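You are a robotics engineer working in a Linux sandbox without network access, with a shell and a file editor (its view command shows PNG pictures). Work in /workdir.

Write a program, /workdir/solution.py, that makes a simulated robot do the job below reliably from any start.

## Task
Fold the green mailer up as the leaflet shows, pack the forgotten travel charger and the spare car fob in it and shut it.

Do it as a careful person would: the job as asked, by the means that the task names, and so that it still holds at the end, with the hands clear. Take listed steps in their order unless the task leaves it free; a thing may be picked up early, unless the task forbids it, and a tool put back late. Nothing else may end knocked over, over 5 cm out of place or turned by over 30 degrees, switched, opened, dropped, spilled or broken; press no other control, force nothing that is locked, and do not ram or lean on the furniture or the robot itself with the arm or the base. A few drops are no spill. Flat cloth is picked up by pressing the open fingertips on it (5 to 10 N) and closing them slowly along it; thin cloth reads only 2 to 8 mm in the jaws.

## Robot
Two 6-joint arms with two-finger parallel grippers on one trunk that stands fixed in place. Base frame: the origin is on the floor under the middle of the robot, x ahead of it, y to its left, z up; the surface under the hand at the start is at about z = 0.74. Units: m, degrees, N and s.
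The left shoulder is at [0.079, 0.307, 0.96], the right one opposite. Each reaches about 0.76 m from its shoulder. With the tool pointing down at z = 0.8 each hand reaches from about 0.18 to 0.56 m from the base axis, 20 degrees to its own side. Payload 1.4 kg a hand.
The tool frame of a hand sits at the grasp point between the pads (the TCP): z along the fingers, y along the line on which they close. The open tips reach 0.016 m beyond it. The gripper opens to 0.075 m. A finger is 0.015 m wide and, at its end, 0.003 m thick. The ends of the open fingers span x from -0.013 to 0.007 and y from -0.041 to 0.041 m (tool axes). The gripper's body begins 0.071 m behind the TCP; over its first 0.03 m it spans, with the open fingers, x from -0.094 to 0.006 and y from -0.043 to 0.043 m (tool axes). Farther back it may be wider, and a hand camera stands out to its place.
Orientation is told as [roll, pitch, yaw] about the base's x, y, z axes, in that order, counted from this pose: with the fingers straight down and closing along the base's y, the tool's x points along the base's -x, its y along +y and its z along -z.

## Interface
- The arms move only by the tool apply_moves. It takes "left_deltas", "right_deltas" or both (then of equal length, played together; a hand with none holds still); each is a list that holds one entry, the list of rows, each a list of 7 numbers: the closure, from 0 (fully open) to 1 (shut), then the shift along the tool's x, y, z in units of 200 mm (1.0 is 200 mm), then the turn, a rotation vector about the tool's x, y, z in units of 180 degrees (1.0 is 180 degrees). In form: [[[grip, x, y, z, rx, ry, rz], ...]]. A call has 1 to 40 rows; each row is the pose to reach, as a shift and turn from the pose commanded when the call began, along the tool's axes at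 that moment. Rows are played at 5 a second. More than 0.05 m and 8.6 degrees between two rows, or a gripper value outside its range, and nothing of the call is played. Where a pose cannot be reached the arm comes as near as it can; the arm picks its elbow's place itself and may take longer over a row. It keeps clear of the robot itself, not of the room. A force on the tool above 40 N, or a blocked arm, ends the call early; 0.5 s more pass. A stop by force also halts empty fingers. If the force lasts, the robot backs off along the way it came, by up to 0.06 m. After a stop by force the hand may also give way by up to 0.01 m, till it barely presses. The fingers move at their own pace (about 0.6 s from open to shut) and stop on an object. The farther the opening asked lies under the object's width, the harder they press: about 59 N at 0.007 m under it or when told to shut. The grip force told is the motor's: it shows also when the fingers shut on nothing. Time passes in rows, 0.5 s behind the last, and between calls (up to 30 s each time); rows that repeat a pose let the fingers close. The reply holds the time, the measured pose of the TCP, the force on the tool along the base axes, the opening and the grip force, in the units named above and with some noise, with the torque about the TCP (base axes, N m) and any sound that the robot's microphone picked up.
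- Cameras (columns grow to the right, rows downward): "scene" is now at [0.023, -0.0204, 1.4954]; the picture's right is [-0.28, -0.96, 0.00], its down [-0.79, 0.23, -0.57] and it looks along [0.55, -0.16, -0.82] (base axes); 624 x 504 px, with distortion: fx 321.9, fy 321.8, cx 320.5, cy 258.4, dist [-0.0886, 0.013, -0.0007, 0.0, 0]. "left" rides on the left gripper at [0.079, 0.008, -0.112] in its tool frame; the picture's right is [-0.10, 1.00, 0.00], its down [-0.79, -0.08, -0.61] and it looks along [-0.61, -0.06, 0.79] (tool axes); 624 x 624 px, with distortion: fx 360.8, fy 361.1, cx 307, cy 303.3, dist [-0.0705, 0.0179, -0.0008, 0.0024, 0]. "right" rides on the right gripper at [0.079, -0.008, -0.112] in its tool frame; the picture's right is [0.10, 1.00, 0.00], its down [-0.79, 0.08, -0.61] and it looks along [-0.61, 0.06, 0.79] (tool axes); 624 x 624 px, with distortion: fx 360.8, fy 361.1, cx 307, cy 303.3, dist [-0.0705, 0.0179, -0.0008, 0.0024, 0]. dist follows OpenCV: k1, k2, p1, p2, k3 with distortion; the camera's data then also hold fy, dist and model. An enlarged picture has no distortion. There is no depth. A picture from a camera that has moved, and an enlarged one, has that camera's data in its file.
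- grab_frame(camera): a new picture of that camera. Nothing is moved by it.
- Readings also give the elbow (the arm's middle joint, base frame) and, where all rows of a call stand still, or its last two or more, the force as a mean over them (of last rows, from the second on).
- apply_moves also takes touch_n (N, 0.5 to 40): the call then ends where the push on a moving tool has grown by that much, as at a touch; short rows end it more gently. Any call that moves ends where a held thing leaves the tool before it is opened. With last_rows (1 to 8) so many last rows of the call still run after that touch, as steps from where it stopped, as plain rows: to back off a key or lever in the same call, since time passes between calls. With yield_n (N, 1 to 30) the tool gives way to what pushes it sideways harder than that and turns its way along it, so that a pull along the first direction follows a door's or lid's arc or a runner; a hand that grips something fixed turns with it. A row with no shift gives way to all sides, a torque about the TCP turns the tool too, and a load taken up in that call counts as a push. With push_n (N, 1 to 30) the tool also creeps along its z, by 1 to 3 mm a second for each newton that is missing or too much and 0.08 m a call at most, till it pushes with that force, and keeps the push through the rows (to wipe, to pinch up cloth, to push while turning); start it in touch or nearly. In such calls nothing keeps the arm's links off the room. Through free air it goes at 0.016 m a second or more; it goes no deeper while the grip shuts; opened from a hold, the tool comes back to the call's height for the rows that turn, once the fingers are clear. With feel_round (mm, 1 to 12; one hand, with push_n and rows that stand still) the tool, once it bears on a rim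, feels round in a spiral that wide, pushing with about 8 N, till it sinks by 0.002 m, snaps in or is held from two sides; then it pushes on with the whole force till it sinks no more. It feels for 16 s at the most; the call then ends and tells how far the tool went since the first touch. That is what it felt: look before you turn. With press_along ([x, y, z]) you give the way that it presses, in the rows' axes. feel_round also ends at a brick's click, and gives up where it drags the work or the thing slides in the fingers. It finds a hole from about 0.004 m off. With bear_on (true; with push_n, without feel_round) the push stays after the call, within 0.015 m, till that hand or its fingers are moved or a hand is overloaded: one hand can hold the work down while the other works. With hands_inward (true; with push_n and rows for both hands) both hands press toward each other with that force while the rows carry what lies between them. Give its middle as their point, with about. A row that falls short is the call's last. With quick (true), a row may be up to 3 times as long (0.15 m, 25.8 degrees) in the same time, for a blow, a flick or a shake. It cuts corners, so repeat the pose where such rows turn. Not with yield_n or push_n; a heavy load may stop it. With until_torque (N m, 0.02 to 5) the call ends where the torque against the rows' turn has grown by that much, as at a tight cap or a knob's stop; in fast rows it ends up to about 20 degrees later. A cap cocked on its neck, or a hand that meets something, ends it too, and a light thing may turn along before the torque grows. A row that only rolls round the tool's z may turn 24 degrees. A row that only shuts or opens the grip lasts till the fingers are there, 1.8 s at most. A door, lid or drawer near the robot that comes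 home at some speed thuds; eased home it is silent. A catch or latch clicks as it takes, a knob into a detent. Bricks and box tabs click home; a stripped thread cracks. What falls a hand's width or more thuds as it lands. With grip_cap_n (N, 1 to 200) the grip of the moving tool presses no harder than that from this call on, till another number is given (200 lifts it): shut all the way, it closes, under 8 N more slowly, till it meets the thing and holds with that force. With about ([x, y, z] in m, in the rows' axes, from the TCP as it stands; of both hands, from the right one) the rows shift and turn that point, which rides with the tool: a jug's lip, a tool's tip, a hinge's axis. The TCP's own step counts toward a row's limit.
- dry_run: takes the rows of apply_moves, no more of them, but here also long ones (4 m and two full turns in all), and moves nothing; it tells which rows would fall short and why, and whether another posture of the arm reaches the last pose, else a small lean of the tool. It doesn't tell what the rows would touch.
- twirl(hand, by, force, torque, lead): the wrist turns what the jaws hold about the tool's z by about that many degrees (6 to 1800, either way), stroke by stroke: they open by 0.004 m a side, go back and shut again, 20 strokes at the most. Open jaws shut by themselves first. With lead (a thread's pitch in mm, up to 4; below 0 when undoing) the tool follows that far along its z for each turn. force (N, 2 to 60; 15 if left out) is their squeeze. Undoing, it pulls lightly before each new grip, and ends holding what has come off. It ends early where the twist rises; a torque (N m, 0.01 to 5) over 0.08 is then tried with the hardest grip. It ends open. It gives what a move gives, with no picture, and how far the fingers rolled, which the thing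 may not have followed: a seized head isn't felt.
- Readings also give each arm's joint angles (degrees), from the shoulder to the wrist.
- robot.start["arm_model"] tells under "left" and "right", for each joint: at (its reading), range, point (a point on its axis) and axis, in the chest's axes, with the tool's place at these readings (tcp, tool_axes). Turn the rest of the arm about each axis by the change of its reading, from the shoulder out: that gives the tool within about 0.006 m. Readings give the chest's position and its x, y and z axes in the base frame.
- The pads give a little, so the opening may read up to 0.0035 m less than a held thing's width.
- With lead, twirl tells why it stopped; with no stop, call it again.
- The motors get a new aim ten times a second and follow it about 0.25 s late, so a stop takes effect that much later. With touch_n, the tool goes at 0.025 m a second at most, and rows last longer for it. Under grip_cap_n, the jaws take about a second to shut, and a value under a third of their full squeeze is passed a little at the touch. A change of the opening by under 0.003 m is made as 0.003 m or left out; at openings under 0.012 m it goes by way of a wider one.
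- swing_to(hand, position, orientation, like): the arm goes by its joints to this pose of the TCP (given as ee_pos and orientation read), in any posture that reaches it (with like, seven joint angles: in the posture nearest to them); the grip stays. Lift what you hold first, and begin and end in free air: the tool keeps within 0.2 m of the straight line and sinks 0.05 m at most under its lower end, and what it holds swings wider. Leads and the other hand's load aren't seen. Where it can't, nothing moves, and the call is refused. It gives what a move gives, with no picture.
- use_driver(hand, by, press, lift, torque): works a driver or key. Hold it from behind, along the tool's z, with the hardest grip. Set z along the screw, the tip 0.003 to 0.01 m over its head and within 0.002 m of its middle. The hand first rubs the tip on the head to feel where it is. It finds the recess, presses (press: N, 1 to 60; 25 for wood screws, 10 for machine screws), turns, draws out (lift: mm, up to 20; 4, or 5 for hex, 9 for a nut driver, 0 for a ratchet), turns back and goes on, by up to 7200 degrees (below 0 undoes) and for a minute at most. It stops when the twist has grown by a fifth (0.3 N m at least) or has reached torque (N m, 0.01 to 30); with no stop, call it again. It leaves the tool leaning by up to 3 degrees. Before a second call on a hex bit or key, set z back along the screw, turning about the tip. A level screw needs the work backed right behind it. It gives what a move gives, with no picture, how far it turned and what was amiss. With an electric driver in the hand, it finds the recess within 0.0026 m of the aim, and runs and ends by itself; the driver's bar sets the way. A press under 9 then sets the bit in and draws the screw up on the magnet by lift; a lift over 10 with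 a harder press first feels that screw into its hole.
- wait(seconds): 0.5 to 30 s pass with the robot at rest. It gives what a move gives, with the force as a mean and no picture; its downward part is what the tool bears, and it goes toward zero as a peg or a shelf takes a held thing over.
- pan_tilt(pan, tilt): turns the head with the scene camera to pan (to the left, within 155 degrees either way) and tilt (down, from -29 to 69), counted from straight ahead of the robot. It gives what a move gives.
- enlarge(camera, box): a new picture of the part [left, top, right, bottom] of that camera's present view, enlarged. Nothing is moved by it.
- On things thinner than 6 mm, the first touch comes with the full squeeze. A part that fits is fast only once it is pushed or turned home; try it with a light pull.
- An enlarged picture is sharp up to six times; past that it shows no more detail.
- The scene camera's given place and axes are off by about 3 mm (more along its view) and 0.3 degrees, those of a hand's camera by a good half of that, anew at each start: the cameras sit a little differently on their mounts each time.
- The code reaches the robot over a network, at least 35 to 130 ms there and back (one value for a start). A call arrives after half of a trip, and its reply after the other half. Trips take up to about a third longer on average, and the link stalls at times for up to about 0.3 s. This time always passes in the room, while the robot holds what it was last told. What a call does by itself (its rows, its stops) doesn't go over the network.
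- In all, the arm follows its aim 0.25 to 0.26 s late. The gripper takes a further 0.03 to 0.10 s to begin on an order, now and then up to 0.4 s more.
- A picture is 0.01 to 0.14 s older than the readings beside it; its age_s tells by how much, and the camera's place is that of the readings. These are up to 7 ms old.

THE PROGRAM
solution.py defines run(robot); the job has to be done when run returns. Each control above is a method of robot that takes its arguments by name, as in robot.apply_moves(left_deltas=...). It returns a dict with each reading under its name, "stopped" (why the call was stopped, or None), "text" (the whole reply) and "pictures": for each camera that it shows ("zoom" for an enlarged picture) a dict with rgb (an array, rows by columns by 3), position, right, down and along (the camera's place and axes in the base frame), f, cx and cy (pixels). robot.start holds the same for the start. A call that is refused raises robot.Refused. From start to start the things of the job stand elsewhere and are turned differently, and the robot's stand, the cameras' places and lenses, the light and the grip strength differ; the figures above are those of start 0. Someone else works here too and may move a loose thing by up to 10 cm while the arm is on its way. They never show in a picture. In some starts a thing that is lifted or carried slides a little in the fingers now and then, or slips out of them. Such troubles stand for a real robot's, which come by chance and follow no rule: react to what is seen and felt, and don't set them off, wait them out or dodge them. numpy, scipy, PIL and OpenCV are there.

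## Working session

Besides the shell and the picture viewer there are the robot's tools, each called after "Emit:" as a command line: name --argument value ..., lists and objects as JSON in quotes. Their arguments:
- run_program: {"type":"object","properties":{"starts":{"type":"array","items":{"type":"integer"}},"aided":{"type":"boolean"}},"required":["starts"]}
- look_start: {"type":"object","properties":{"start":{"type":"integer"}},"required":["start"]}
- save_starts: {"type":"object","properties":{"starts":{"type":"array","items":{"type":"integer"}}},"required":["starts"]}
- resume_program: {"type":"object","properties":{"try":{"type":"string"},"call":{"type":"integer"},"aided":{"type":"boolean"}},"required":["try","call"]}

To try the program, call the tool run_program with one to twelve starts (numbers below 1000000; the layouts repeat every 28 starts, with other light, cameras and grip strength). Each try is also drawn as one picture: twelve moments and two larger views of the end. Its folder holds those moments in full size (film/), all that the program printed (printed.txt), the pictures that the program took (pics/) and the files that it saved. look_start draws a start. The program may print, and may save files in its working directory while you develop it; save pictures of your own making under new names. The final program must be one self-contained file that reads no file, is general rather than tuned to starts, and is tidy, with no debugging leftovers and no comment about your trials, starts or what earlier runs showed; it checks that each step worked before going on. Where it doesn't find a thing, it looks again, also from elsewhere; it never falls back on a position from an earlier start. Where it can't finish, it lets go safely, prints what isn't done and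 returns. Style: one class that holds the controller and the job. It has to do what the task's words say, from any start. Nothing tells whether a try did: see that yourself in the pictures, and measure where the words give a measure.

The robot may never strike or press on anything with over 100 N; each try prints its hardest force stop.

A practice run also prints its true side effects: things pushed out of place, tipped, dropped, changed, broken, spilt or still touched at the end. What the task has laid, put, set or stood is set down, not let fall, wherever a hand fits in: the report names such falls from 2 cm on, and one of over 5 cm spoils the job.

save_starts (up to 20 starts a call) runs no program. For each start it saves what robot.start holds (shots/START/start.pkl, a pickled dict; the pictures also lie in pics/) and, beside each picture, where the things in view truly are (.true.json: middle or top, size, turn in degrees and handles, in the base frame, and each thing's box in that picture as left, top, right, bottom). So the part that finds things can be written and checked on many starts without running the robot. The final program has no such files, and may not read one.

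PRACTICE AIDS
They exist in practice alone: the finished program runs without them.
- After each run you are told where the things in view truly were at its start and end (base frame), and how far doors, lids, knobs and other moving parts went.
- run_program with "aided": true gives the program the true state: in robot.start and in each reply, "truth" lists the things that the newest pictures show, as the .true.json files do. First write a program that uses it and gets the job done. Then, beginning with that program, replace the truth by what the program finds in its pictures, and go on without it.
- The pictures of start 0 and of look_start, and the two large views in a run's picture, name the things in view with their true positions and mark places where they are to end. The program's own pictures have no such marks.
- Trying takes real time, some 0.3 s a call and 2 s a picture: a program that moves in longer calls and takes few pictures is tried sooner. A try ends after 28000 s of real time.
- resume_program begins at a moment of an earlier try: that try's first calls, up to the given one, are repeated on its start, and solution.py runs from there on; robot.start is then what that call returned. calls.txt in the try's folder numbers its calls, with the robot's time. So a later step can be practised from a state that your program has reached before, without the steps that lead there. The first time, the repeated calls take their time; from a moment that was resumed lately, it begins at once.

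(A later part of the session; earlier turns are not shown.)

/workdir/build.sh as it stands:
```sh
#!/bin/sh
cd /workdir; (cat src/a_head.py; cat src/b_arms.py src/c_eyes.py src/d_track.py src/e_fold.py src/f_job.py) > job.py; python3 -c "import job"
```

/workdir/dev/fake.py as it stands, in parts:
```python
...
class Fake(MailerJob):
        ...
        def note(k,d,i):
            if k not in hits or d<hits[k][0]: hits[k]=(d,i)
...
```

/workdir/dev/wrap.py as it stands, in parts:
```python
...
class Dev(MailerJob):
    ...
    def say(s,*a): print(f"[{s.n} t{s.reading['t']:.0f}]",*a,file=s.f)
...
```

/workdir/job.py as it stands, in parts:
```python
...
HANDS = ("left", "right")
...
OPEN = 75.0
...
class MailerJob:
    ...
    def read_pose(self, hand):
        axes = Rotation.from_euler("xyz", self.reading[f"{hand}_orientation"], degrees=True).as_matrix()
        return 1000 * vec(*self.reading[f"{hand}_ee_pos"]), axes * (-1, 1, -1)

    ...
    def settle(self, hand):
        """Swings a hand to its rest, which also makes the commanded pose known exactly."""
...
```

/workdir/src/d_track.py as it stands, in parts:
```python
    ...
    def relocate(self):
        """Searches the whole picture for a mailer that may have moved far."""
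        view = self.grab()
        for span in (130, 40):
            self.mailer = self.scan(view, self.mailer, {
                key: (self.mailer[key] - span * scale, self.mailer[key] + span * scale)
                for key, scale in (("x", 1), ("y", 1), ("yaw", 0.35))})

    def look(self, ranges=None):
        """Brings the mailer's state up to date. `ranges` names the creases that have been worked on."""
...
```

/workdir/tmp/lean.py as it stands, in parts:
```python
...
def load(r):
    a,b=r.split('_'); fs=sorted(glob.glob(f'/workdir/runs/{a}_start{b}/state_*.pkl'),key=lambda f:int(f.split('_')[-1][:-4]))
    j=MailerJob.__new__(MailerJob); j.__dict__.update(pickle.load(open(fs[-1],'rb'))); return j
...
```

```bash
cd /workdir; cat mkdev.sh; ls dev; wc -l dev/*.py; cat dev/l.sh
```

```text
#!/bin/sh
cd /workdir; ./build.sh && (cat job.py dev/wrap.py $2; echo "OPTIONS=dict($1)") > solution.py; python3 -c "import solution"
__pycache__
blank.py
cal26.pkl
cal4.pkl
dry.pkl
ed.py
exp.py
fake.py
kin.py
l.sh
lib.py
m.py
model.py
mont.py
pics.py
prim.py
reach.py
relook.py
sidefit.py
tk.py
wrap.py
x_inject.py
x_probe.py
x_side.py
   73 dev/blank.py
   15 dev/ed.py
  126 dev/exp.py
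  133 dev/fake.py
   30 dev/kin.py
   70 dev/lib.py
    8 dev/m.py
   95 dev/model.py
   10 dev/mont.py
   17 dev/pics.py
  266 dev/prim.py
   31 dev/reach.py
   33 dev/relook.py
   16 dev/sidefit.py
   12 dev/tk.py
   90 dev/wrap.py
   15 dev/x_inject.py
   29 dev/x_probe.py
   12 dev/x_side.py
 1081 total
#!/bin/sh
# l.sh RUN_START FROM [TO] : log lines between step headers
r=${1%_*}; s=${1#*_}; awk -v a="=== $2" -v b="=== ${3:-ZZZ}" 'index($0,a){p=1} index($0,b){p=0} p' /workdir/runs/${r}_start$s/log.txt | grep -v '^  File\|^    \|^Traceback\|END {' | cut -c1-${W:-170}
```

```bash
cd /workdir; sed -n 1,186p src/a_head.py | grep -v "^$" | sed -n 1,200p | cut -c1-130 | grep -n "REST\|SHOULDER\|SQUARE\|ITEMS\|def \|AHEAD\|TIP\|OPEN" ; ls runs/070_start4045/pics | tail -30
```

```text
18:AHEAD = {"x": 0.0, "y": 0.0, "yaw": -90.0}  # the frame of a mailer that faces the robot from its foot
19:TIP = 16.0  # the fingertips lie this far beyond the TCP
21:OPEN = 75.0
28:ITEMS = {"charger": (50, 42, 20), "fob": (74, 36, 17)}
29:SQUARE_GRIPS = {"charger": (0, 90), "fob": (0,)}  # the hand's turns at which an item fits between the jaws
31:Way = namedtuple("Way", "at axes gap point force", defaults=(0.0, (0, 0, TIP), (0, 0, 0)))
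38:def vec(*values):
40:def unit(vector):
42:def wrap(angle):
44:def heading(angle):
46:def bearing(vector):
48:def spin(axis, angle=1.0):
51:def turn_of(matrix):
53:def tool(camera, lean=0.0, tilt=0.0, toward=0.0):
58:def shifted(way, *offset):
61:def backed(way, distance):
64:def turned(way, matrix, centre):
66:def mirrored(way):
70:def along_chain(direction, hinge, lengths, angles, distance):
82:def sprung_back(bends):
85:def on_lid(way, back, lid, tuck=0.0):
90:def cut_pattern():
92:    def both(half):
121:SHOULDER = vec(307, 79, 220)
122:REST = Way(vec(490, 290, 200), tool(-90))
125:ASTRIDE_SIDE = Way(vec(92.3, 33, 27), tool(-90, 47), 0, (5, 0, TIP))
450_zoom.json
450_zoom.png
453_scene.json
453_scene.png
454_zoom.json
454_zoom.png
458_left.json
458_left.png
477_zoom.json
477_zoom.png
478_zoom.json
478_zoom.png
481_scene.json
481_scene.png
482_zoom.json
482_zoom.png
486_left.json
486_left.png
505_zoom.json
505_zoom.png
506_zoom.json
506_zoom.png
509_scene.json
509_scene.png
510_zoom.json
510_zoom.png
514_left.json
514_left.png
533_zoom.json
533_zoom.png
```

```bash
cd /workdir; cat dev/wrap.py; cat dev/x_probe.py; sed -n 50,66p src/a_head.py
```

```text
# ---------------- dev wrapper
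import pickle,time,glob,traceback
np.set_printoptions(precision=1,suppress=True,linewidth=220)
TN={'front wall':'front','back wall':'back','lid':'lid','tuck flap':'tuck'}
for _h in HANDS: TN.update({f'{_h} front ear':f'{_h} front ear',f'{_h} back ear':f'{_h} back ear',f'{_h} lid wing':f'{_h} wing',f'{_h} outer wall':f'{_h} outer',f'{_h} wall top':f'{_h} rim',f'{_h} inner wall':f'{_h} inner'})
def short(n): return ''.join(w[0] for w in n.split()).upper()
class Done(BaseException): pass
class Dev(MailerJob):
    def __init__(s,robot,resume=None,until=None):
        s.f=open('log.txt','w',buffering=1); s.n=0; s.t0=time.time(); s.truth={}; s.items={}; s.meta=[]; s.until=until; s.skip=None; s.shown={}
        if resume:
            ds=[pickle.load(open(f,'rb')) for r in resume.split() for f in glob.glob(f'/workdir/runs/{r}*/state_*.pkl')]
            key=lambda d:abs(d['reading']['t']-robot.start['t'])+sum(100*np.abs(np.subtract(d['reading'][h+'_ee_pos'],robot.start[h+'_ee_pos'])).sum() for h in HANDS)
            d=min(ds,key=key); print('resume mismatch %.2f'%key(d),file=s.f); s.skip=d.pop('what'); s.__dict__.update(d); s.robot=robot; s.rolled=d.get('rolled',set()); s.held=s.held and Hold(*s.held[:2],Way(*s.held[2]),s.held[3])
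        else: MailerJob.__init__(s,robot)
        s.note(robot.start)
    def say(s,*a): print(f"[{s.n} t{s.reading['t']:.0f}]",*a,file=s.f)
    def note(s,r):
        for t in r.get('truth') or []:
            if t['name']=='green mailer': s.truth.update(x=1000*t['centre'][0],y=1000*t['centre'][1],yaw=t['yaw'],tilt=t['tilt'])
            elif t['name'][13:] in TN: s.truth[TN[t['name'][13:]]]=t['now']
            elif t['name'].split()[-1] in ITEMS: s.items[t['name'].split()[-1]]=vec(1000*t['centre'][0],1000*t['centre'][1],t['yaw'],1000*t['centre'][2]-740)
    def call(s,name,**kw):
        s.n+=1; r=MailerJob.call(s,name,**kw); s.note(r)
        for x in r.get('text','').split('\n'):
            if any(w in x for w in('of reach','short','heard','stopped')): s.say('  !!',x[:200])
        return r
    def changes(s):
        o=''
        for k,v in s.truth.items():
            if abs(v-s.shown.get(k,0))>=1.5: o+=f' {short(k) if k in CREASES else k}{v:.0f}'; s.shown[k]=v
        for k,v in s.items.items():
            if np.abs(wrap(v-s.shown.get(k,v))).max()>=2: o+=f' {k}{np.round(v).astype(int).tolist()}'; s.shown[k]=v
            s.shown.setdefault(k,v)
        return o
    def move(s,paths,speed=180,frame=None,**k):
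        try: MailerJob.move(s,paths,speed,frame,**k)
        finally:
            o=''
            for h,p in paths.items():
                w=s.where(h,p[-1].point,frame); i=lambda v:str(np.round(v).astype(int).tolist()).replace(' ','')
                o+=f" {h[0]}{i(p[-1].at)} e{i(w.at-p[-1].at)} F{i(s.reading[h+'_ft_force'])}"+(f' w{s.width(h):.1f}' if abs(s.width(h)-p[-1].gap)>1.5 else '')
            s.say(o,'|',s.changes())
    def report(s,tag):
        m,t=s.mailer,s.truth
        o=' '.join(f"{k}{m[k]:.0f}({wrap(m[k]-t.get(k,m[k])):+.1f})" for k in('x','y','yaw'))
        s.say(tag,o,' '.join(f"{short(k)}{m[k]:.0f}({m[k]-t.get(k,m[k]):+.0f})" for k in CREASES if k not in s.fixed and (abs(m[k])>3 or abs(t.get(k,0))>3)))
    def look(s,ranges=None):
        before=dict(s.mailer); t=time.process_time()
        try: MailerJob.look(s,ranges)
        finally: s.meta.append(dict(n=s.n,before=before,ranges=ranges,fixed=set(s.fixed),truth=dict(s.truth),after=dict(s.mailer),wood=dict(s.wood))); s.report(f'LOOK({time.process_time()-t:.1f}s)')
    def relocate(s): MailerJob.relocate(s); s.report('RELOCATE')
    def read_table(s,v): MailerJob.read_table(s,v); s.say('table',s.front_edge,s.back_limit)
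    def fit_item(s,v,n,*a):
        f,q=MailerJob.fit_item(s,v,n,*a); p=vec(*f.values()); d=p-s.items.get(n,np.r_[p,0])[:3]; d[2]=(d[2]+90)%180-90; s.say('item',n,p,'err',d,f'{q:.2f}'); return f,q
    def sight_blank(s,h):
        k=len(s.sightings[h]); MailerJob.sight_blank(s,h)
        if len(s.sightings[h])==k: s.say('no sighting',h)
    def fit_errors(s,h):
        m=MailerJob.fit_errors(s,h); s.last_fit=getattr(s,'last_fit',{}); s.last_fit[h]=(s.errors[h].copy(),m); return m
    def calibrate(s,p):
        try: MailerJob.calibrate(s,p)
        finally:
            for h,(e,m) in getattr(s,'last_fit',{}).items(): s.say('cal',h,e,'misfit',m)
    def feel_table(s,h,w):
        z=s.errors[h][8]; MailerJob.feel_table(s,h,w); s.say('  table dz %.1f'%(s.errors[h][8]-z))
    def look_from_side(s,h): MailerJob.look_from_side(s,h); s.report('SIDE')
    def is_gone(s,*a): r=MailerJob.is_gone(s,*a); s.say('gone?',r); return r
    def is_packed(s,n): r=MailerJob.is_packed(s,n); s.say('packed?',n,r,s.items.get(n)); return r
    def survey(s):
        if not s.skip: MailerJob.survey(s)
    def withdraw(s): s.say('WITHDRAW'); traceback.print_exc(limit=-3,file=s.f) if __import__('sys').exc_info()[0] else 0; MailerJob.withdraw(s)
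    def attempt(s,step):
        if s.skip and step.what!=s.skip: return
        s.skip=None
        d=dict({k:v for k,v in s.__dict__.items() if k not in('robot','f','t0','meta','until','skip')},what=step.what)
        if s.held: d['held']=(*s.held[:2],tuple(s.held.way),s.held.frame)
        try: pickle.dump(d,open(f'state_{s.n}.pkl','wb'))
        except Exception as e: s.say('no state',e)
        s.say(f'=== {step.what} (wall {time.time()-s.t0:.0f})')
        if s.until and step.what.startswith(s.until): raise Done
        MailerJob.attempt(s,step)
def run(robot):
    j=Dev(robot,**OPTIONS)
    try: j.run()
    except Done: pass
    except Exception: traceback.print_exc(file=j.f); print('DEV CRASH')
    finally: pickle.dump(j.meta,open('meta.pkl','wb')); j.say('END',j.truth,j.items,'wall %.0f'%(time.time()-j.t0))

class Dev(Dev):
    def probe(s,paths,frame):
        goals={h:[(*s.forward(h,s.joints_for(h,s.placed(h,w,frame)))[:2],w.gap) for w in p] for h,p in paths.items()}
        t=s.call('dry_run',**s.deltas(goals,40))['text']
        return t
    def run(s):
        s.say=lambda *a:None
        s.mailer=dict(x=400,y=0,yaw=-90)
        s.stand_by()
        out=open('probe.txt','w',buffering=1)
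        lefts={'curl0':s.on_tuck_edge(47,44,clear=14),'curl1':s.on_tuck_edge(44,90),'curl2':s.on_tuck_edge(42,122),'curlup':shifted(s.on_tuck_edge(46,66,clear=20),0,0,25),
               'train50':s.on_tuck(50,50,24),'train78':s.on_tuck(78,52,24),'tuck0':s.astride_tuck(44,66,51,clear=8),'tuck1':s.astride_tuck(49,112,40),'tuck2':s.astride_tuck(70,110,32)}
        for lean,tilt in ((45,14),(55,14),(45,24)):
          bs=Way(vec(-10,63.5,48),tool(0,lean,tilt,90))
          for n,l in lefts.items():
            if (lean,tilt)!=(45,14) and not n.startswith('curl'): continue
            line=f'{lean} {tilt} {n}:'
            for dn,d in (('0',(0,0,0)),('-u',(-1,0,0)),('-v',(0,-1,0)),('+z',(0,0,1))):
                best=None
                for k in ((0,) if dn=='0' else (8,16,28,45)):
                    try: t=s.probe({'left':[shifted(l,100,0,40),l,l,l],'right':[BEHIND_BOX,BEHIND_BOX,shifted(bs,0,31,0),shifted(bs,*(k*vec(*d)))]},s.mailer)
                    except RuntimeError as e: t='fall short IK'
                    if 'fall short' in t:
                        best=f"X{k}"+('' if 'other arm' in t else '?'); 
                        if dn=='0' or '?' in best: print(t[:300],file=out)
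                        break
                line+=f' {dn}={best or "ok"}'
            print(line,file=out)

def unit(vector):
    return vector / np.maximum(np.linalg.norm(vector, axis=-1, keepdims=True), 1e-9)


def wrap(angle):
    return (angle + 180) % 360 - 180


def heading(angle):
    return vec(np.cos(np.radians(angle)), np.sin(np.radians(angle)), 0)


def bearing(vector):
    return np.degrees(np.arctan2(vector[1], vector[0]))
```

```bash
cd /workdir; ./mkdev.sh "" && echo ok
```

```text
ok
```

Emit:
run_program --starts '[4045,4032,4048]' --aided true

```text
start 4045: the program ran to its end; ended at 649 s after 557 calls; force stops 0; side effects: none; picture: runs/071_start4045/film.png
truly, at the start (base frame, m): green mailer middle [0.448, 0.016, 0.741], turned -12.0 degrees; forgotten travel charger middle [0.268, 0.414, 0.75], turned -12.0 degrees; green mailer inside top [0.449, 0.02, 0.743], turned -12.0 degrees; spare car fob middle [0.528, -0.344, 0.748], turned -66.0 degrees; green mailer left back ear middle [0.35, 0.128, 0.741], turned to 0.0 degrees (shut 90.0, open 0.0); green mailer left wall top middle [0.284, 0.05, 0.741], turned to 0.0 degrees (shut 90.0, open 0.0); green mailer left lid wing middle [0.377, 0.215, 0.741], turned to 0.0 degrees (shut 90.0, open 0.0); green mailer left inner wall middle [0.249, 0.057, 0.741], turned to 0.0 degrees (shut 90.0, open 0.0); green mailer left outer wall middle [0.321, 0.043, 0.741], turned to -0.0 degrees (shut 90.0, open 0.0); green mailer back wall middle [0.466, 0.106, 0.741], turned to -0.0 degrees (shut 90.0, open 0.0); green mailer lid middle [0.484, 0.193, 0.741], turned to -0.0 degrees (shut 90.0, open 0.0); green mailer left front ear middle [0.314, -0.047, 0.741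], turned to -0.0 degrees (shut 90.0, open 0.0); green mailer tuck flap middle [0.502, 0.277, 0.741], turned to -0.0 degrees (shut 90.0, open 0.0); green mailer front wall middle [0.43, -0.073, 0.741], turned to 0.0 degrees (shut 90.0, open 0.0); green mailer right back ear middle [0.582, 0.08, 0.741], turned to 0.0 degrees (shut 90.0, open 0.0); green mailer right lid wing middle [0.592, 0.171, 0.741], turned to 0.0 degrees (shut 90.0, open 0.0)
truly, at the end (base frame, m): green mailer middle [0.404, -0.008, 0.741], turned -91.0 degrees; forgotten travel charger middle [0.41, 0.022, 0.753], turned -91.0 degrees; green mailer right wall top middle [0.402, -0.101, 0.809], turned to 89.3 degrees (shut 90.0, open 0.0); green mailer right front ear middle [0.37, -0.1, 0.774], turned to 89.5 degrees (shut 90.0, open 0.0); green mailer left wall top middle [0.406, 0.085, 0.809], turned to 90.1 degrees (shut 90.0, open 0.0); green mailer right outer wall middle [0.402, -0.104, 0.775], turned to 89.6 degrees (shut 90.0, open 0.0); green mailer left front ear middle [0.374, 0.086, 0.774], turned to 89.5 degrees (shut 90.0, open 0.0)
truly, parts that move: green mailer left back ear turns from 90 (shut) to 0 (open) degrees: 0 at the start, -7.4 to 162.2 on the way, 89.5 at the end; green mailer left wall top turns from 90 (shut) to 0 (open) degrees: 0 at the start, 0 to 98.1 on the way, 90.1 at the end; green mailer left lid wing turns from 90 (shut) to 0 (open) degrees: 0 at the start, 0 to 164.1 on the way, 94.7 at the end; green mailer left inner wall turns from 90 (shut) to 0 (open) degrees: 0 at the start, 0 to 108.4 on the way, 89.3 at the end; green mailer left outer wall turns from 90 (shut) to 0 (open) degrees: -0 at the start, -0 to 90.4 on the way, 89.6 at the end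; green mailer back wall turns from 90 (shut) to 0 (open) degrees: -0 at the start, -0 to 138.6 on the way, 91.1 at the end; green mailer lid turns from 90 (shut) to 0 (open) degrees: -0 at the start, -2.1 to 91.3 on the way, 91.2 at the end; green mailer left front ear turns from 90 (shut) to 0 (open) degrees: -0 at the start, -8.2 to 148.3 on the way, 89.5 at the end
The mailer is folded, packed and shut.

start 4032: the program ran to its end; ended at 697 s after 578 calls; force stops 0; side effects: none; picture: runs/071_start4032/film.png
truly, at the start (base frame, m): green mailer middle [0.416, -0.114, 0.741], turned -106.0 degrees; forgotten travel charger middle [0.556, 0.12, 0.75], turned 128.0 degrees; green mailer inside top [0.419, -0.115, 0.743], turned -106.0 degrees; spare car fob middle [0.625, -0.394, 0.748], turned 17.0 degrees; green mailer right inner wall middle [0.36, -0.309, 0.741], turned to 0.0 degrees (shut 90.0, open 0.0); green mailer right wall top middle [0.37, -0.274, 0.741], turned to 0.0 degrees (shut 90.0, open 0.0); green mailer left inner wall middle [0.471, 0.081, 0.741], turned to 0.0 degrees (shut 90.0, open 0.0); green mailer right outer wall middle [0.38, -0.239, 0.741], turned to -0.0 degrees (shut 90.0, open 0.0); green mailer left front ear middle [0.362, 0.025, 0.741], turned to -0.0 degrees (shut 90.0, open 0.0); green mailer right front ear middle [0.297, -0.203, 0.741], turned to -0.0 degrees (shut 90.0, open 0.0); green mailer right back ear middle [0.469, -0.253, 0.741], turned to 0.0 degrees (shut 90.0, open 0.0); green mailer left wall top middle [0.461, 0.047, 0.741], turned to 0.0 degrees (shut 90.0, open 0.0)
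truly, at the end (base frame, m): green mailer middle [0.391, -0.005, 0.741], turned -92.0 degrees; forgotten travel charger middle [0.396, 0.028, 0.753], turned 177.0 degrees; green mailer right wall top middle [0.387, -0.098, 0.809], turned to 90.3 degrees (shut 90.0, open 0.0); green mailer right front ear middle [0.355, -0.097, 0.774], turned to 89.5 degrees (shut 90.0, open 0.0); green mailer left wall top middle [0.395, 0.088, 0.809], turned to 89.8 degrees (shut 90.0, open 0.0); green mailer right outer wall middle [0.387, -0.101, 0.775], turned to 89.6 degrees (shut 90.0, open 0.0); green mailer left front ear middle [0.363, 0.09, 0.774], turned to 89.5 degrees (shut 90.0, open 0.0); green mailer right inner wall middle [0.387, -0.094, 0.775], turned to 89.1 degrees (shut 90.0, open 0.0); green mailer left outer wall middle [0.395, 0.092, 0.775], turned to 89.6 degrees (shut 90.0, open 0.0); green mailer right lid wing middle [0.389, -0.088, 0.781], turned to 94.3 degrees (shut 90.0, open 0.0)
truly, parts that move: green mailer right inner wall turns from 90 (shut) to 0 (open) degrees: 0 at the start, 0 to 107.9 on the way, 89.1 at the end; green mailer right wall top turns from 90 (shut) to 0 (open) degrees: 0 at the start, 0 to 99.1 on the way, 90.3 at the end; green mailer left inner wall turns from 90 (shut) to 0 (open) degrees: 0 at the start, 0 to 107.3 on the way, 89.6 at the end; green mailer right outer wall turns from 90 (shut) to 0 (open) degrees: -0 at the start, -0.1 to 90.4 on the way, 89.6 at the end; green mailer left front ear turns from 90 (shut) to 0 (open) degrees: -0 at the start, -9.3 to 150.1 on the way, 89.5 at the end; green mailer right front ear turns from 90 (shut) to 0 (open) degrees: -0 at the start, -9.3 to 153.3 on the way, 89.5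 at the end; green mailer right back ear turns from 90 (shut) to 0 (open) degrees: 0 at the start, -7.9 to 160.4 on the way, 89.5 at the end; green mailer left wall top turns from 90 (shut) to 0 (open) degrees: 0 at the start, 0 to 90.6 on the way, 89.8 at the end
The mailer is folded, packed and shut.

start 4048: the program ran to its end; ended at 665 s after 593 calls; force stops 0; side effects: none; picture: runs/071_start4048/film.png
truly, at the start (base frame, m): green mailer middle [0.386, -0.129, 0.741], turned -84.0 degrees; forgotten travel charger middle [0.536, 0.246, 0.75], turned 26.0 degrees; green mailer inside top [0.39, -0.128, 0.743], turned -84.0 degrees; spare car fob middle [0.486, -0.43, 0.748], turned -79.0 degrees; green mailer right inner wall middle [0.407, -0.331, 0.741], turned to 0.0 degrees (shut 90.0, open 0.0); green mailer right front ear middle [0.309, -0.256, 0.741], turned to -0.0 degrees (shut 90.0, open 0.0); green mailer right wall top middle [0.404, -0.295, 0.741], turned to 0.0 degrees (shut 90.0, open 0.0); green mailer right outer wall middle [0.4, -0.258, 0.741], turned to -0.0 degrees (shut 90.0, open 0.0); green mailer left inner wall middle [0.365, 0.073, 0.741], turned to 0.0 degrees (shut 90.0, open 0.0)
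truly, at the end (base frame, m): green mailer middle [0.405, 0.014, 0.741], turned -92.0 degrees; forgotten travel charger middle [0.407, 0.047, 0.753], turned -2.0 degrees; green mailer left wall top middle [0.408, 0.107, 0.809], turned to 89.8 degrees (shut 90.0, open 0.0); green mailer left front ear middle [0.376, 0.108, 0.774], turned to 89.5 degrees (shut 90.0, open 0.0); green mailer left outer wall middle [0.408, 0.11, 0.775], turned to 89.6 degrees (shut 90.0, open 0.0); green mailer right wall top middle [0.401, -0.08, 0.809], turned to 89.5 degrees (shut 90.0, open 0.0); green mailer left inner wall middle [0.408, 0.103, 0.776], turned to 89.6 degrees (shut 90.0, open 0.0)
truly, parts that move: green mailer right inner wall turns from 90 (shut) to 0 (open) degrees: 0 at the start, 0 to 112.3 on the way, 89.9 at the end; green mailer right front ear turns from 90 (shut) to 0 (open) degrees: -0 at the start, -10.2 to 146.5 on the way, 89.5 at the end; green mailer right wall top turns from 90 (shut) to 0 (open) degrees: 0 at the start, 0 to 90.8 on the way, 89.5 at the end; green mailer right outer wall turns from 90 (shut) to 0 (open) degrees: -0 at the start, -0 to 90.9 on the way, 89.6 at the end; green mailer left inner wall turns from 90 (shut) to 0 (open) degrees: 0 at the start, 0 to 111.3 on the way, 89.6 at the end; green mailer right back ear turns from 90 (shut) to 0 (open) degrees: 0 at the start, -8.1 to 163.5 on the way, 89.5 at the end; green mailer front wall turns from 90 (shut) to 0 (open) degrees: 0 at the start, 0 to 139.9 on the way, 89.2 at the end; green mailer right lid wing turns from 90 (shut) to 0 (open) degrees: 0 at the start, 0 to 161.3 on the way, 94.1 at the end
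The mailer is folded, packed and shut.
```

```bash
cd /workdir; W=190 dev/l.sh 071_4045 "pack the charger" "bend the" | head -50; cat > dev/x_at.py <<'X'

class Dev(Dev):
    def __init__(s,robot,src=None,what=None,until=None):
        s.f=open('log.txt','w',buffering=1); s.n=0; s.t0=time.time(); s.truth={}; s.items={}; s.meta=[]; s.until=until; s.shown={}
        d=next(d for d in (pickle.load(open(f,'rb')) for f in glob.glob(f'/workdir/runs/{src}/state_*.pkl')) if d['what'].startswith(what))
        s.skip=d.pop('what'); s.__dict__.update(d); s.robot=robot; s.reading=robot.start; s.held=None; s.n=0
        s.command={h:(*s.read_pose(h),OPEN) for h in HANDS}
        for h in HANDS: s.settle(h)
        s.note(robot.start); s.relocate(); s.look()
    def call(s,name,**kw):
        r=super().call(name,**kw)
        if name=='dry_run' and 'fall short' in r['text']: s.say('FULL',r['text'][:900])
        return r
X
./mkdev.sh "src='071_start4045',what='pack the charger',until='pack the fob'" dev/x_at.py && echo built
```

```text
[350 t397] === pack the charger (wall 832)
[352 t400]  r[120,59,228] e[-1,-5,-5] F[1,1,0] |  T8
[354 t402]  r[270,375,175] e[1,-2,-1] F[1,-1,1] | 
[355 t402] LOOK(0.2s) x402(+2.2) y-4(+1.2) yaw-89(+0.3) F88(-1) B90(-0) T8(-0)
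[356 t402] packed? charger False [268. 414. -12.  10.]
[358 t405]  l[490,290,200] e[-2,-3,0] F[-1,-1,-1] r[490,290,200] e[-1,1,0] F[-2,2,-2] | 
[360 t405] item charger [268.9 415.4 -11.7] err [0.9 1.4 0.3] 0.99
[363 t409]  l[401,266,108] e[2,1,0] F[0,1,0] | 
[364 t409] item charger [264.9 413.2 -11.7] err [-3.1 -0.8  0.3] 0.97
[366 t411]  l[403,263,44] e[-1,-1,0] F[0,-1,0] | 
[367 t411] gone? False
[369 t413]  l[413,265,7] e[1,1,0] F[-1,0,1] | 
[371 t415]  l[413,265,7] e[1,-1,-1] F[1,0,0] w49.4 | 
[373 t418]  l[236,372,25] e[1,0,-1] F[0,0,-1] w49.4 |  charger[375, 235, -89, 28]
[374 t418] LOOK(0.2s) x402(+1.9) y-4(+1.2) yaw-89(+0.3) F88(-1) B90(-0) T9(+0)
[376 t422]  l[31,4,35] e[-1,-1,3] F[0,0,0] w49.4 |  charger[407, 24, -89, 38]
[378 t423]  l[31,4,10] e[0,-4,4] F[-1,1,2] w49.4 |  charger[404, 25, -89, 14]
[380 t426]  l[31,-1,115] e[1,-1,-4] F[0,0,0] | 
[382 t429]  l[270,375,175] e[-1,-3,0] F[-1,-1,0] | 
[383 t429] LOOK(0.2s) x402(+2.0) y-4(+1.1) yaw-89(+0.3) F88(-1) B90(-0) T9(+0)
[384 t429] packed? charger True [404.  25. -89.  13.]
[385 t429] LOOK(0.2s) x402(+2.1) y-4(+1.2) yaw-89(+0.3) F88(-1) B90(-0) T9(+0)
[385 t429] === pack the fob (wall 873)
[386 t429] packed? fob False [ 569. -338.   -3.    8.]
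[388 t433]  l[490,290,200] e[1,-3,1] F[-2,-2,-1] r[490,290,200] e[0,1,1] F[-1,0,0] | 
[390 t433] item fob [ 563.7 -334.3   -2.7] err [-5.3  3.7  0.3] 0.99
[393 t436]  r[334,549,108] e[-2,0,3] F[-1,-1,0] | 
[394 t436] item fob [ 564.4 -337.5   -2.7] err [-4.6  0.5  0.3] 0.98
[396 t437]  r[337,554,44] e[-1,-2,5] F[0,0,0] | 
[397 t437] gone? False
[399 t439]  r[338,564,7] e[-1,-2,1] F[-2,0,1] | 
[401 t442]  r[338,564,7] e[0,1,2] F[-2,0,1] w35.4 | 
[403 t444]  r[244,382,25] e[0,-2,-4] F[2,0,-1] w35.4 |  fob[385, -248, 2, 23]
[404 t444] LOOK(0.2s) x402(+2.0) y-4(+1.2) yaw-89(+0.3) F88(-1) B90(-0) T9(+0)
[406 t448]  r[31,4,35] e[0,0,1] F[0,1,1] w35.4 |  fob[407, -37, 2, 35]
[408 t449]  r[31,4,10] e[1,-3,3] F[-1,-1,4] w35.4 |  fob[406, -40, 2, 12]
[410 t452]  r[31,-1,115] e[-1,-1,-3] F[1,0,-1] |  fob[406, -37, 2, 11]
[412 t455]  r[270,375,175] e[0,-2,1] F[-1,0,-1] | 
[413 t455] LOOK(0.2s) x402(+2.0) y-4(+1.2) yaw-89(+0.3) F88(-1) B90(-0) T9(+0)
[414 t455] packed? fob True [406. -37.   2.  11.]
[415 t455] LOOK(0.2s) x402(+2.0) y-4(+1.2) yaw-89(+0.3) F88(-1) B90(-0) T9(+0)
built
```

Emit:
resume_program --try "070_start4045" --call 467 --aided true

```text
start 4045: the program ran to its end; ended at 577 s after 154 calls; force stops 0; side effects: none; picture: runs/072_start4045/film.png
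truly, at the start (base frame, m): green mailer middle [0.448, 0.016, 0.741], turned -12.0 degrees; forgotten travel charger middle [0.268, 0.414, 0.75], turned -12.0 degrees; green mailer inside top [0.449, 0.02, 0.743], turned -12.0 degrees; spare car fob middle [0.528, -0.344, 0.748], turned -66.0 degrees; green mailer left back ear middle [0.35, 0.128, 0.741], turned to 0.0 degrees (shut 90.0, open 0.0); green mailer left wall top middle [0.284, 0.05, 0.741], turned to 0.0 degrees (shut 90.0, open 0.0); green mailer left lid wing middle [0.377, 0.215, 0.741], turned to 0.0 degrees (shut 90.0, open 0.0); green mailer left inner wall middle [0.249, 0.057, 0.741], turned to 0.0 degrees (shut 90.0, open 0.0); green mailer left outer wall middle [0.321, 0.043, 0.741], turned to -0.0 degrees (shut 90.0, open 0.0); green mailer back wall middle [0.466, 0.106, 0.741], turned to -0.0 degrees (shut 90.0, open 0.0); green mailer lid middle [0.484, 0.193, 0.741], turned to -0.0 degrees (shut 90.0, open 0.0); green mailer left front ear middle [0.314, -0.047, 0.741], turned to -0.0 degrees (shut 90.0, open 0.0); green mailer tuck flap middle [0.502, 0.277, 0.741], turned to -0.0 degrees (shut 90.0, open 0.0); green mailer front wall middle [0.43, -0.073, 0.741], turned to 0.0 degrees (shut 90.0, open 0.0); green mailer right back ear middle [0.582, 0.08, 0.741], turned to 0.0 degrees (shut 90.0, open 0.0); green mailer right lid wing middle [0.592, 0.171, 0.741], turned to 0.0 degrees (shut 90.0, open 0.0)
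truly, at the end (base frame, m): green mailer middle [0.396, -0.003, 0.741], turned -89.0 degrees; forgotten travel charger middle [0.234, 0.326, 0.75], turned -9.0 degrees; green mailer inside top [0.4, -0.003, 0.743], turned -89.0 degrees; spare car fob middle [0.57, -0.342, 0.748], turned -2.0 degrees; green mailer left lid wing middle [0.452, 0.108, 0.865], turned to 1.2 degrees (shut 90.0, open 0.0); green mailer right lid wing middle [0.457, -0.112, 0.865], turned to 0.2 degrees (shut 90.0, open 0.0); green mailer left wall top middle [0.394, 0.09, 0.808], turned to 90.5 degrees (shut 90.0, open 0.0); green mailer right wall top middle [0.398, -0.096, 0.809], turned to 90.1 degrees (shut 90.0, open 0.0); green mailer right front ear middle [0.366, -0.097, 0.774], turned to 89.5 degrees (shut 90.0, open 0.0); green mailer left front ear middle [0.362, 0.09, 0.774], turned to 89.5 degrees (shut 90.0, open 0.0); green mailer left outer wall middle [0.394, 0.094, 0.775], turned to 89.6 degrees (shut 90.0, open 0.0); green mailer right outer wall middle [0.398, -0.099, 0.775], turned to 89.6 degrees (shut 90.0, open 0.0)
truly, parts that move: green mailer left back ear turns from 90 (shut) to 0 (open) degrees: 0 at the start, -6.9 to 162.8 on the way, 89.5 at the end; green mailer left wall top turns from 90 (shut) to 0 (open) degrees: 0 at the start, 0 to 98.4 on the way, 90.5 at the end; green mailer left lid wing turns from 90 (shut) to 0 (open) degrees: 0 at the start, 0 to 2.7 on the way, 1.2 at the end; green mailer left inner wall turns from 90 (shut) to 0 (open) degrees: 0 at the start, 0 to 111.5 on the way, 88.8 at the end; green mailer left outer wall turns from 90 (shut) to 0 (open) degrees: -0 at the start, -0 to 90.4 on the way, 89.6 at the end; green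 mailer back wall turns from 90 (shut) to 0 (open) degrees: -0 at the start, -0 to 138.4 on the way, 90 at the end; green mailer lid turns from 90 (shut) to 0 (open) degrees: -0 at the start, -1.2 to 11.4 on the way, -0.9 at the end; green mailer left front ear turns from 90 (shut) to 0 (open) degrees: -0 at the start, -7.7 to 147.3 on the way, 89.5 at the end
pack the charger: a pose on the way is out of reach
pack the charger: a pose on the way is out of reach
pack the charger: a pose on the way is out of reach
pack the charger: a pose on the way is out of reach
pack the charger: a pose on the way is out of reach
Not done: pack the charger and all after it (it did not work in several tries).
```

```bash
cd /workdir; cp job.py solution.py; grep -v '^  File\|^    ' runs/072_start4045/log.txt | head -24 | cut -c1-700
```

```text
[3 t478] RELOCATE x396(-0.1) y0(+3.2) yaw-89(+0.3) F88(-1) B90(-0)
[4 t478] LOOK(0.2s) x398(+2.5) y-1(+1.7) yaw-89(+0.1) F88(-1) B90(-0) T8(+5)
[4 t478] === pack the charger (wall 8)
[5 t478] packed? charger False [234. 326.  -9.  10.]
[7 t481]  l[490,290,200] e[0,0,0] F[0,0,0] r[490,290,200] e[0,0,0] F[0,1,-1] |  x396 y-3 charger[234, 326, -9, 10] fob[570, -342, -2, 8]
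[9 t481] item charger [234.7 327.4  -8.8] err [0.7 1.4 0.2] 0.99
[12 t485]  l[313,232,108] e[-2,2,0] F[-1,2,0] |  T8
[13 t485] item charger [231.7 324.9  -9.5] err [-2.3 -1.1 -0.5] 0.98
[14 t485]   !! left hand would fall short: row 3, 4 (row 3: the arm would meet the robot's body; short by 0.008 m and 0.0 degrees; no clear posture reaches the last pose from here; it does with the tool turned by [-
[14 t485] FULL left hand would fall short: row 3, 4 (row 3: the arm would meet the robot's body; short by 0.008 m and 0.0 degrees; no clear posture reaches the last pose from here; it does with the tool turned by [-15.0, 2.0, 0.0] degrees about the base axes)
[15 t486]  l[315,230,44] e[-3,1,22] F[0,1,0] | 
[15 t486] WITHDRAW
Traceback (most recent call last):
RuntimeError: a pose on the way is out of reach
[32 t498] LOOK(0.2s) x398(+2.4) y-1(+1.7) yaw-89(+0.1) F88(-1) B90(-0) T8(+0)
[33 t498] packed? charger False [234. 326.  -9.  10.]
[35 t499]  l[490,290,200] e[0,0,0] F[0,0,0] r[490,290,200] e[0,0,0] F[0,0,0] | 
[37 t499] item charger [234.8 327.4  -8.8] err [0.8 1.4 0.2] 0.99
[40 t503]  l[313,232,108] e[-2,1,0] F[-1,-1,0] | 
[41 t503] item charger [231.8 325.1 -10.2] err [-2.2 -0.9 -1.2] 0.98
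[42 t503]   !! left hand would fall short: row 3, 4 (row 3: the arm would meet the robot's body; short by 0.014 m and 0.0 degrees; no clear posture reaches the last pose from here; it does with the tool turned by [-
[42 t503] FULL left hand would fall short: row 3, 4 (row 3: the arm would meet the robot's body; short by 0.014 m and 0.0 degrees; no clear posture reaches the last pose from here; it does with the tool turned by [-15.0, 3.0, 0.0] degrees about the base axes)
[43 t505]  l[315,230,44] e[-1,2,22] F[0,0,2] | 
[43 t505] WITHDRAW
```

```bash
cd /workdir; cat dev/pics.py; cat tmp/i4.py | head -40; ls runs/070_start4035/pics | grep png | head -40 | tr '\n' ' '
```

```text
import glob,json,cv2,numpy as np,os
def rundir(r): r=r.split('_'); return glob.glob(f'/workdir/runs/{r[0]}_start{r[1]}')[0]
def picmap(d):
    calls=[int(l.split()[0]) for l in open(d+'/calls.txt') if l.split()[3].strip(':,') in('grab_frame','enlarge')]
    fs=[f for f in sorted(glob.glob(d+'/pics/*.png'),key=lambda f:int(os.path.basename(f).split('_')[0])) if not os.path.basename(f).startswith('000')]
    return dict(zip(calls[::-1],fs[::-1]))
def load(f):
    p=json.load(open(f[:-4]+'.json')); p['rgb']=cv2.imread(f)[...,::-1].copy(); return p
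def montage(ims,cols,W,labels=None):
    out=[]
    for n,i in enumerate(ims):
        i=(255*(i/255.)**.8).astype('u1'); h=int(W*504/624); k=min(W/i.shape[1],h/i.shape[0]); i=cv2.resize(i,None,fx=k,fy=k,interpolation=cv2.INTER_AREA)
        o=np.zeros((h+1,W+1,3),'u1'); o[:i.shape[0],:i.shape[1]]=i[:h+1,:W+1]
        if labels: cv2.putText(o,labels[n],(3,18),0,.6,(0,0,255),2)
        out.append(o)
    while len(out)%cols: out.append(0*out[0])
    cv2.imwrite('/workdir/tmp/a.png',np.vstack([np.hstack(out[i:i+cols]) for i in range(0,len(out),cols)]))
import sys; sys.path[:0]=['/workdir','/workdir/dev']
from job import *; from pics import *
import pickle,json,multiprocessing as mp
np.set_printoptions(precision=1,suppress=True)
E=[e for e in pickle.load(open('/workdir/tmp/itemset.pkl','rb')) if int(e['run'][:3])>=50]
def view_of(j,e):
    p=load(e['pic']); j.wood=dict(e['wood'])
    if e['cam']!='scene':
        fs=[f for f in glob.glob('/workdir/runs/'+e['run']+'/state_*.pkl') if int(f.split('_')[-1][:-4])<=e['n']]
        d=pickle.load(open(max(fs,key=lambda f:int(f.split('_')[-1][:-4])),'rb')); h=e['cam']
        j.arms,j.posture=d['arms'],d['posture']; m=d['sightings'][h][0][1]
        rows=np.array([p['right'],p['down'],p['along']]); ax=Rotation.from_matrix(rows.T@m[1]).as_matrix(); tcp=1000*vec(*p['position'])-ax@m[0]
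        q=j.inverse(h,tcp,ax)[0]; pl,rw=j.true_camera(h,d['errors'][h],q,m); p=dict(p,position=pl/1000,right=rw[0],down=rw[1],along=rw[2])
    return j.take_view(e['cam'],p)
def one(e):
    j=MailerJob.__new__(MailerJob); v=view_of(j,e); t=e['truth']; hand=e['cam']!='scene'
    f,q=j.fit_item(v,e['name'],dict(x=t[0]+2,y=t[1]-2,yaw=t[2]+2 if hand else 0),8 if hand else 90); d=vec(*f.values())-t; d[2]=(d[2]+90)%180-90
    return q,d
if __name__=='__main__':
    names=sys.argv[1:] or list(ITEMS); E=[e for e in E if e['name'] in names]
    R=mp.Pool(os.cpu_count()).map(one,E)
    for n in names:
        for hand in (0,1):
            r=sorted([(round(q,2),e['run'],e['n'],d) for e,(q,d) in zip(E,R) if e['name']==n and (e['cam']!='scene')==hand],key=lambda x:x[0]); D=np.array([x[3] for x in r])
            print(n,'hand' if hand else 'scene',len(r),'median q',r[len(r)//2][0],'rms',np.sqrt((D**2).mean(0)),'max',np.abs(D).max(0)); print('   ',*[f'{a} {b}:{c}' for a,b,c,_ in r[:6]],sep=' | ')
000_left.png 000_right.png 000_scene.png 004_scene.png 005_scene.png 006_zoom.png 009_left.png 010_right.png 014_left.png 015_right.png 019_left.png 020_right.png 024_left.png 025_right.png 029_left.png 030_right.png 033_zoom.png 034_zoom.png 038_scene.png 039_zoom.png 047_left.png 051_left.png 069_zoom.png 073_scene.png 074_zoom.png 082_left.png 086_left.png 104_zoom.png 108_scene.png 109_zoom.png 117_left.png 121_left.png 139_zoom.png 143_scene.png 144_zoom.png 152_left.png 156_left.png 174_zoom.png 178_scene.png 179_zoom.png 
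```

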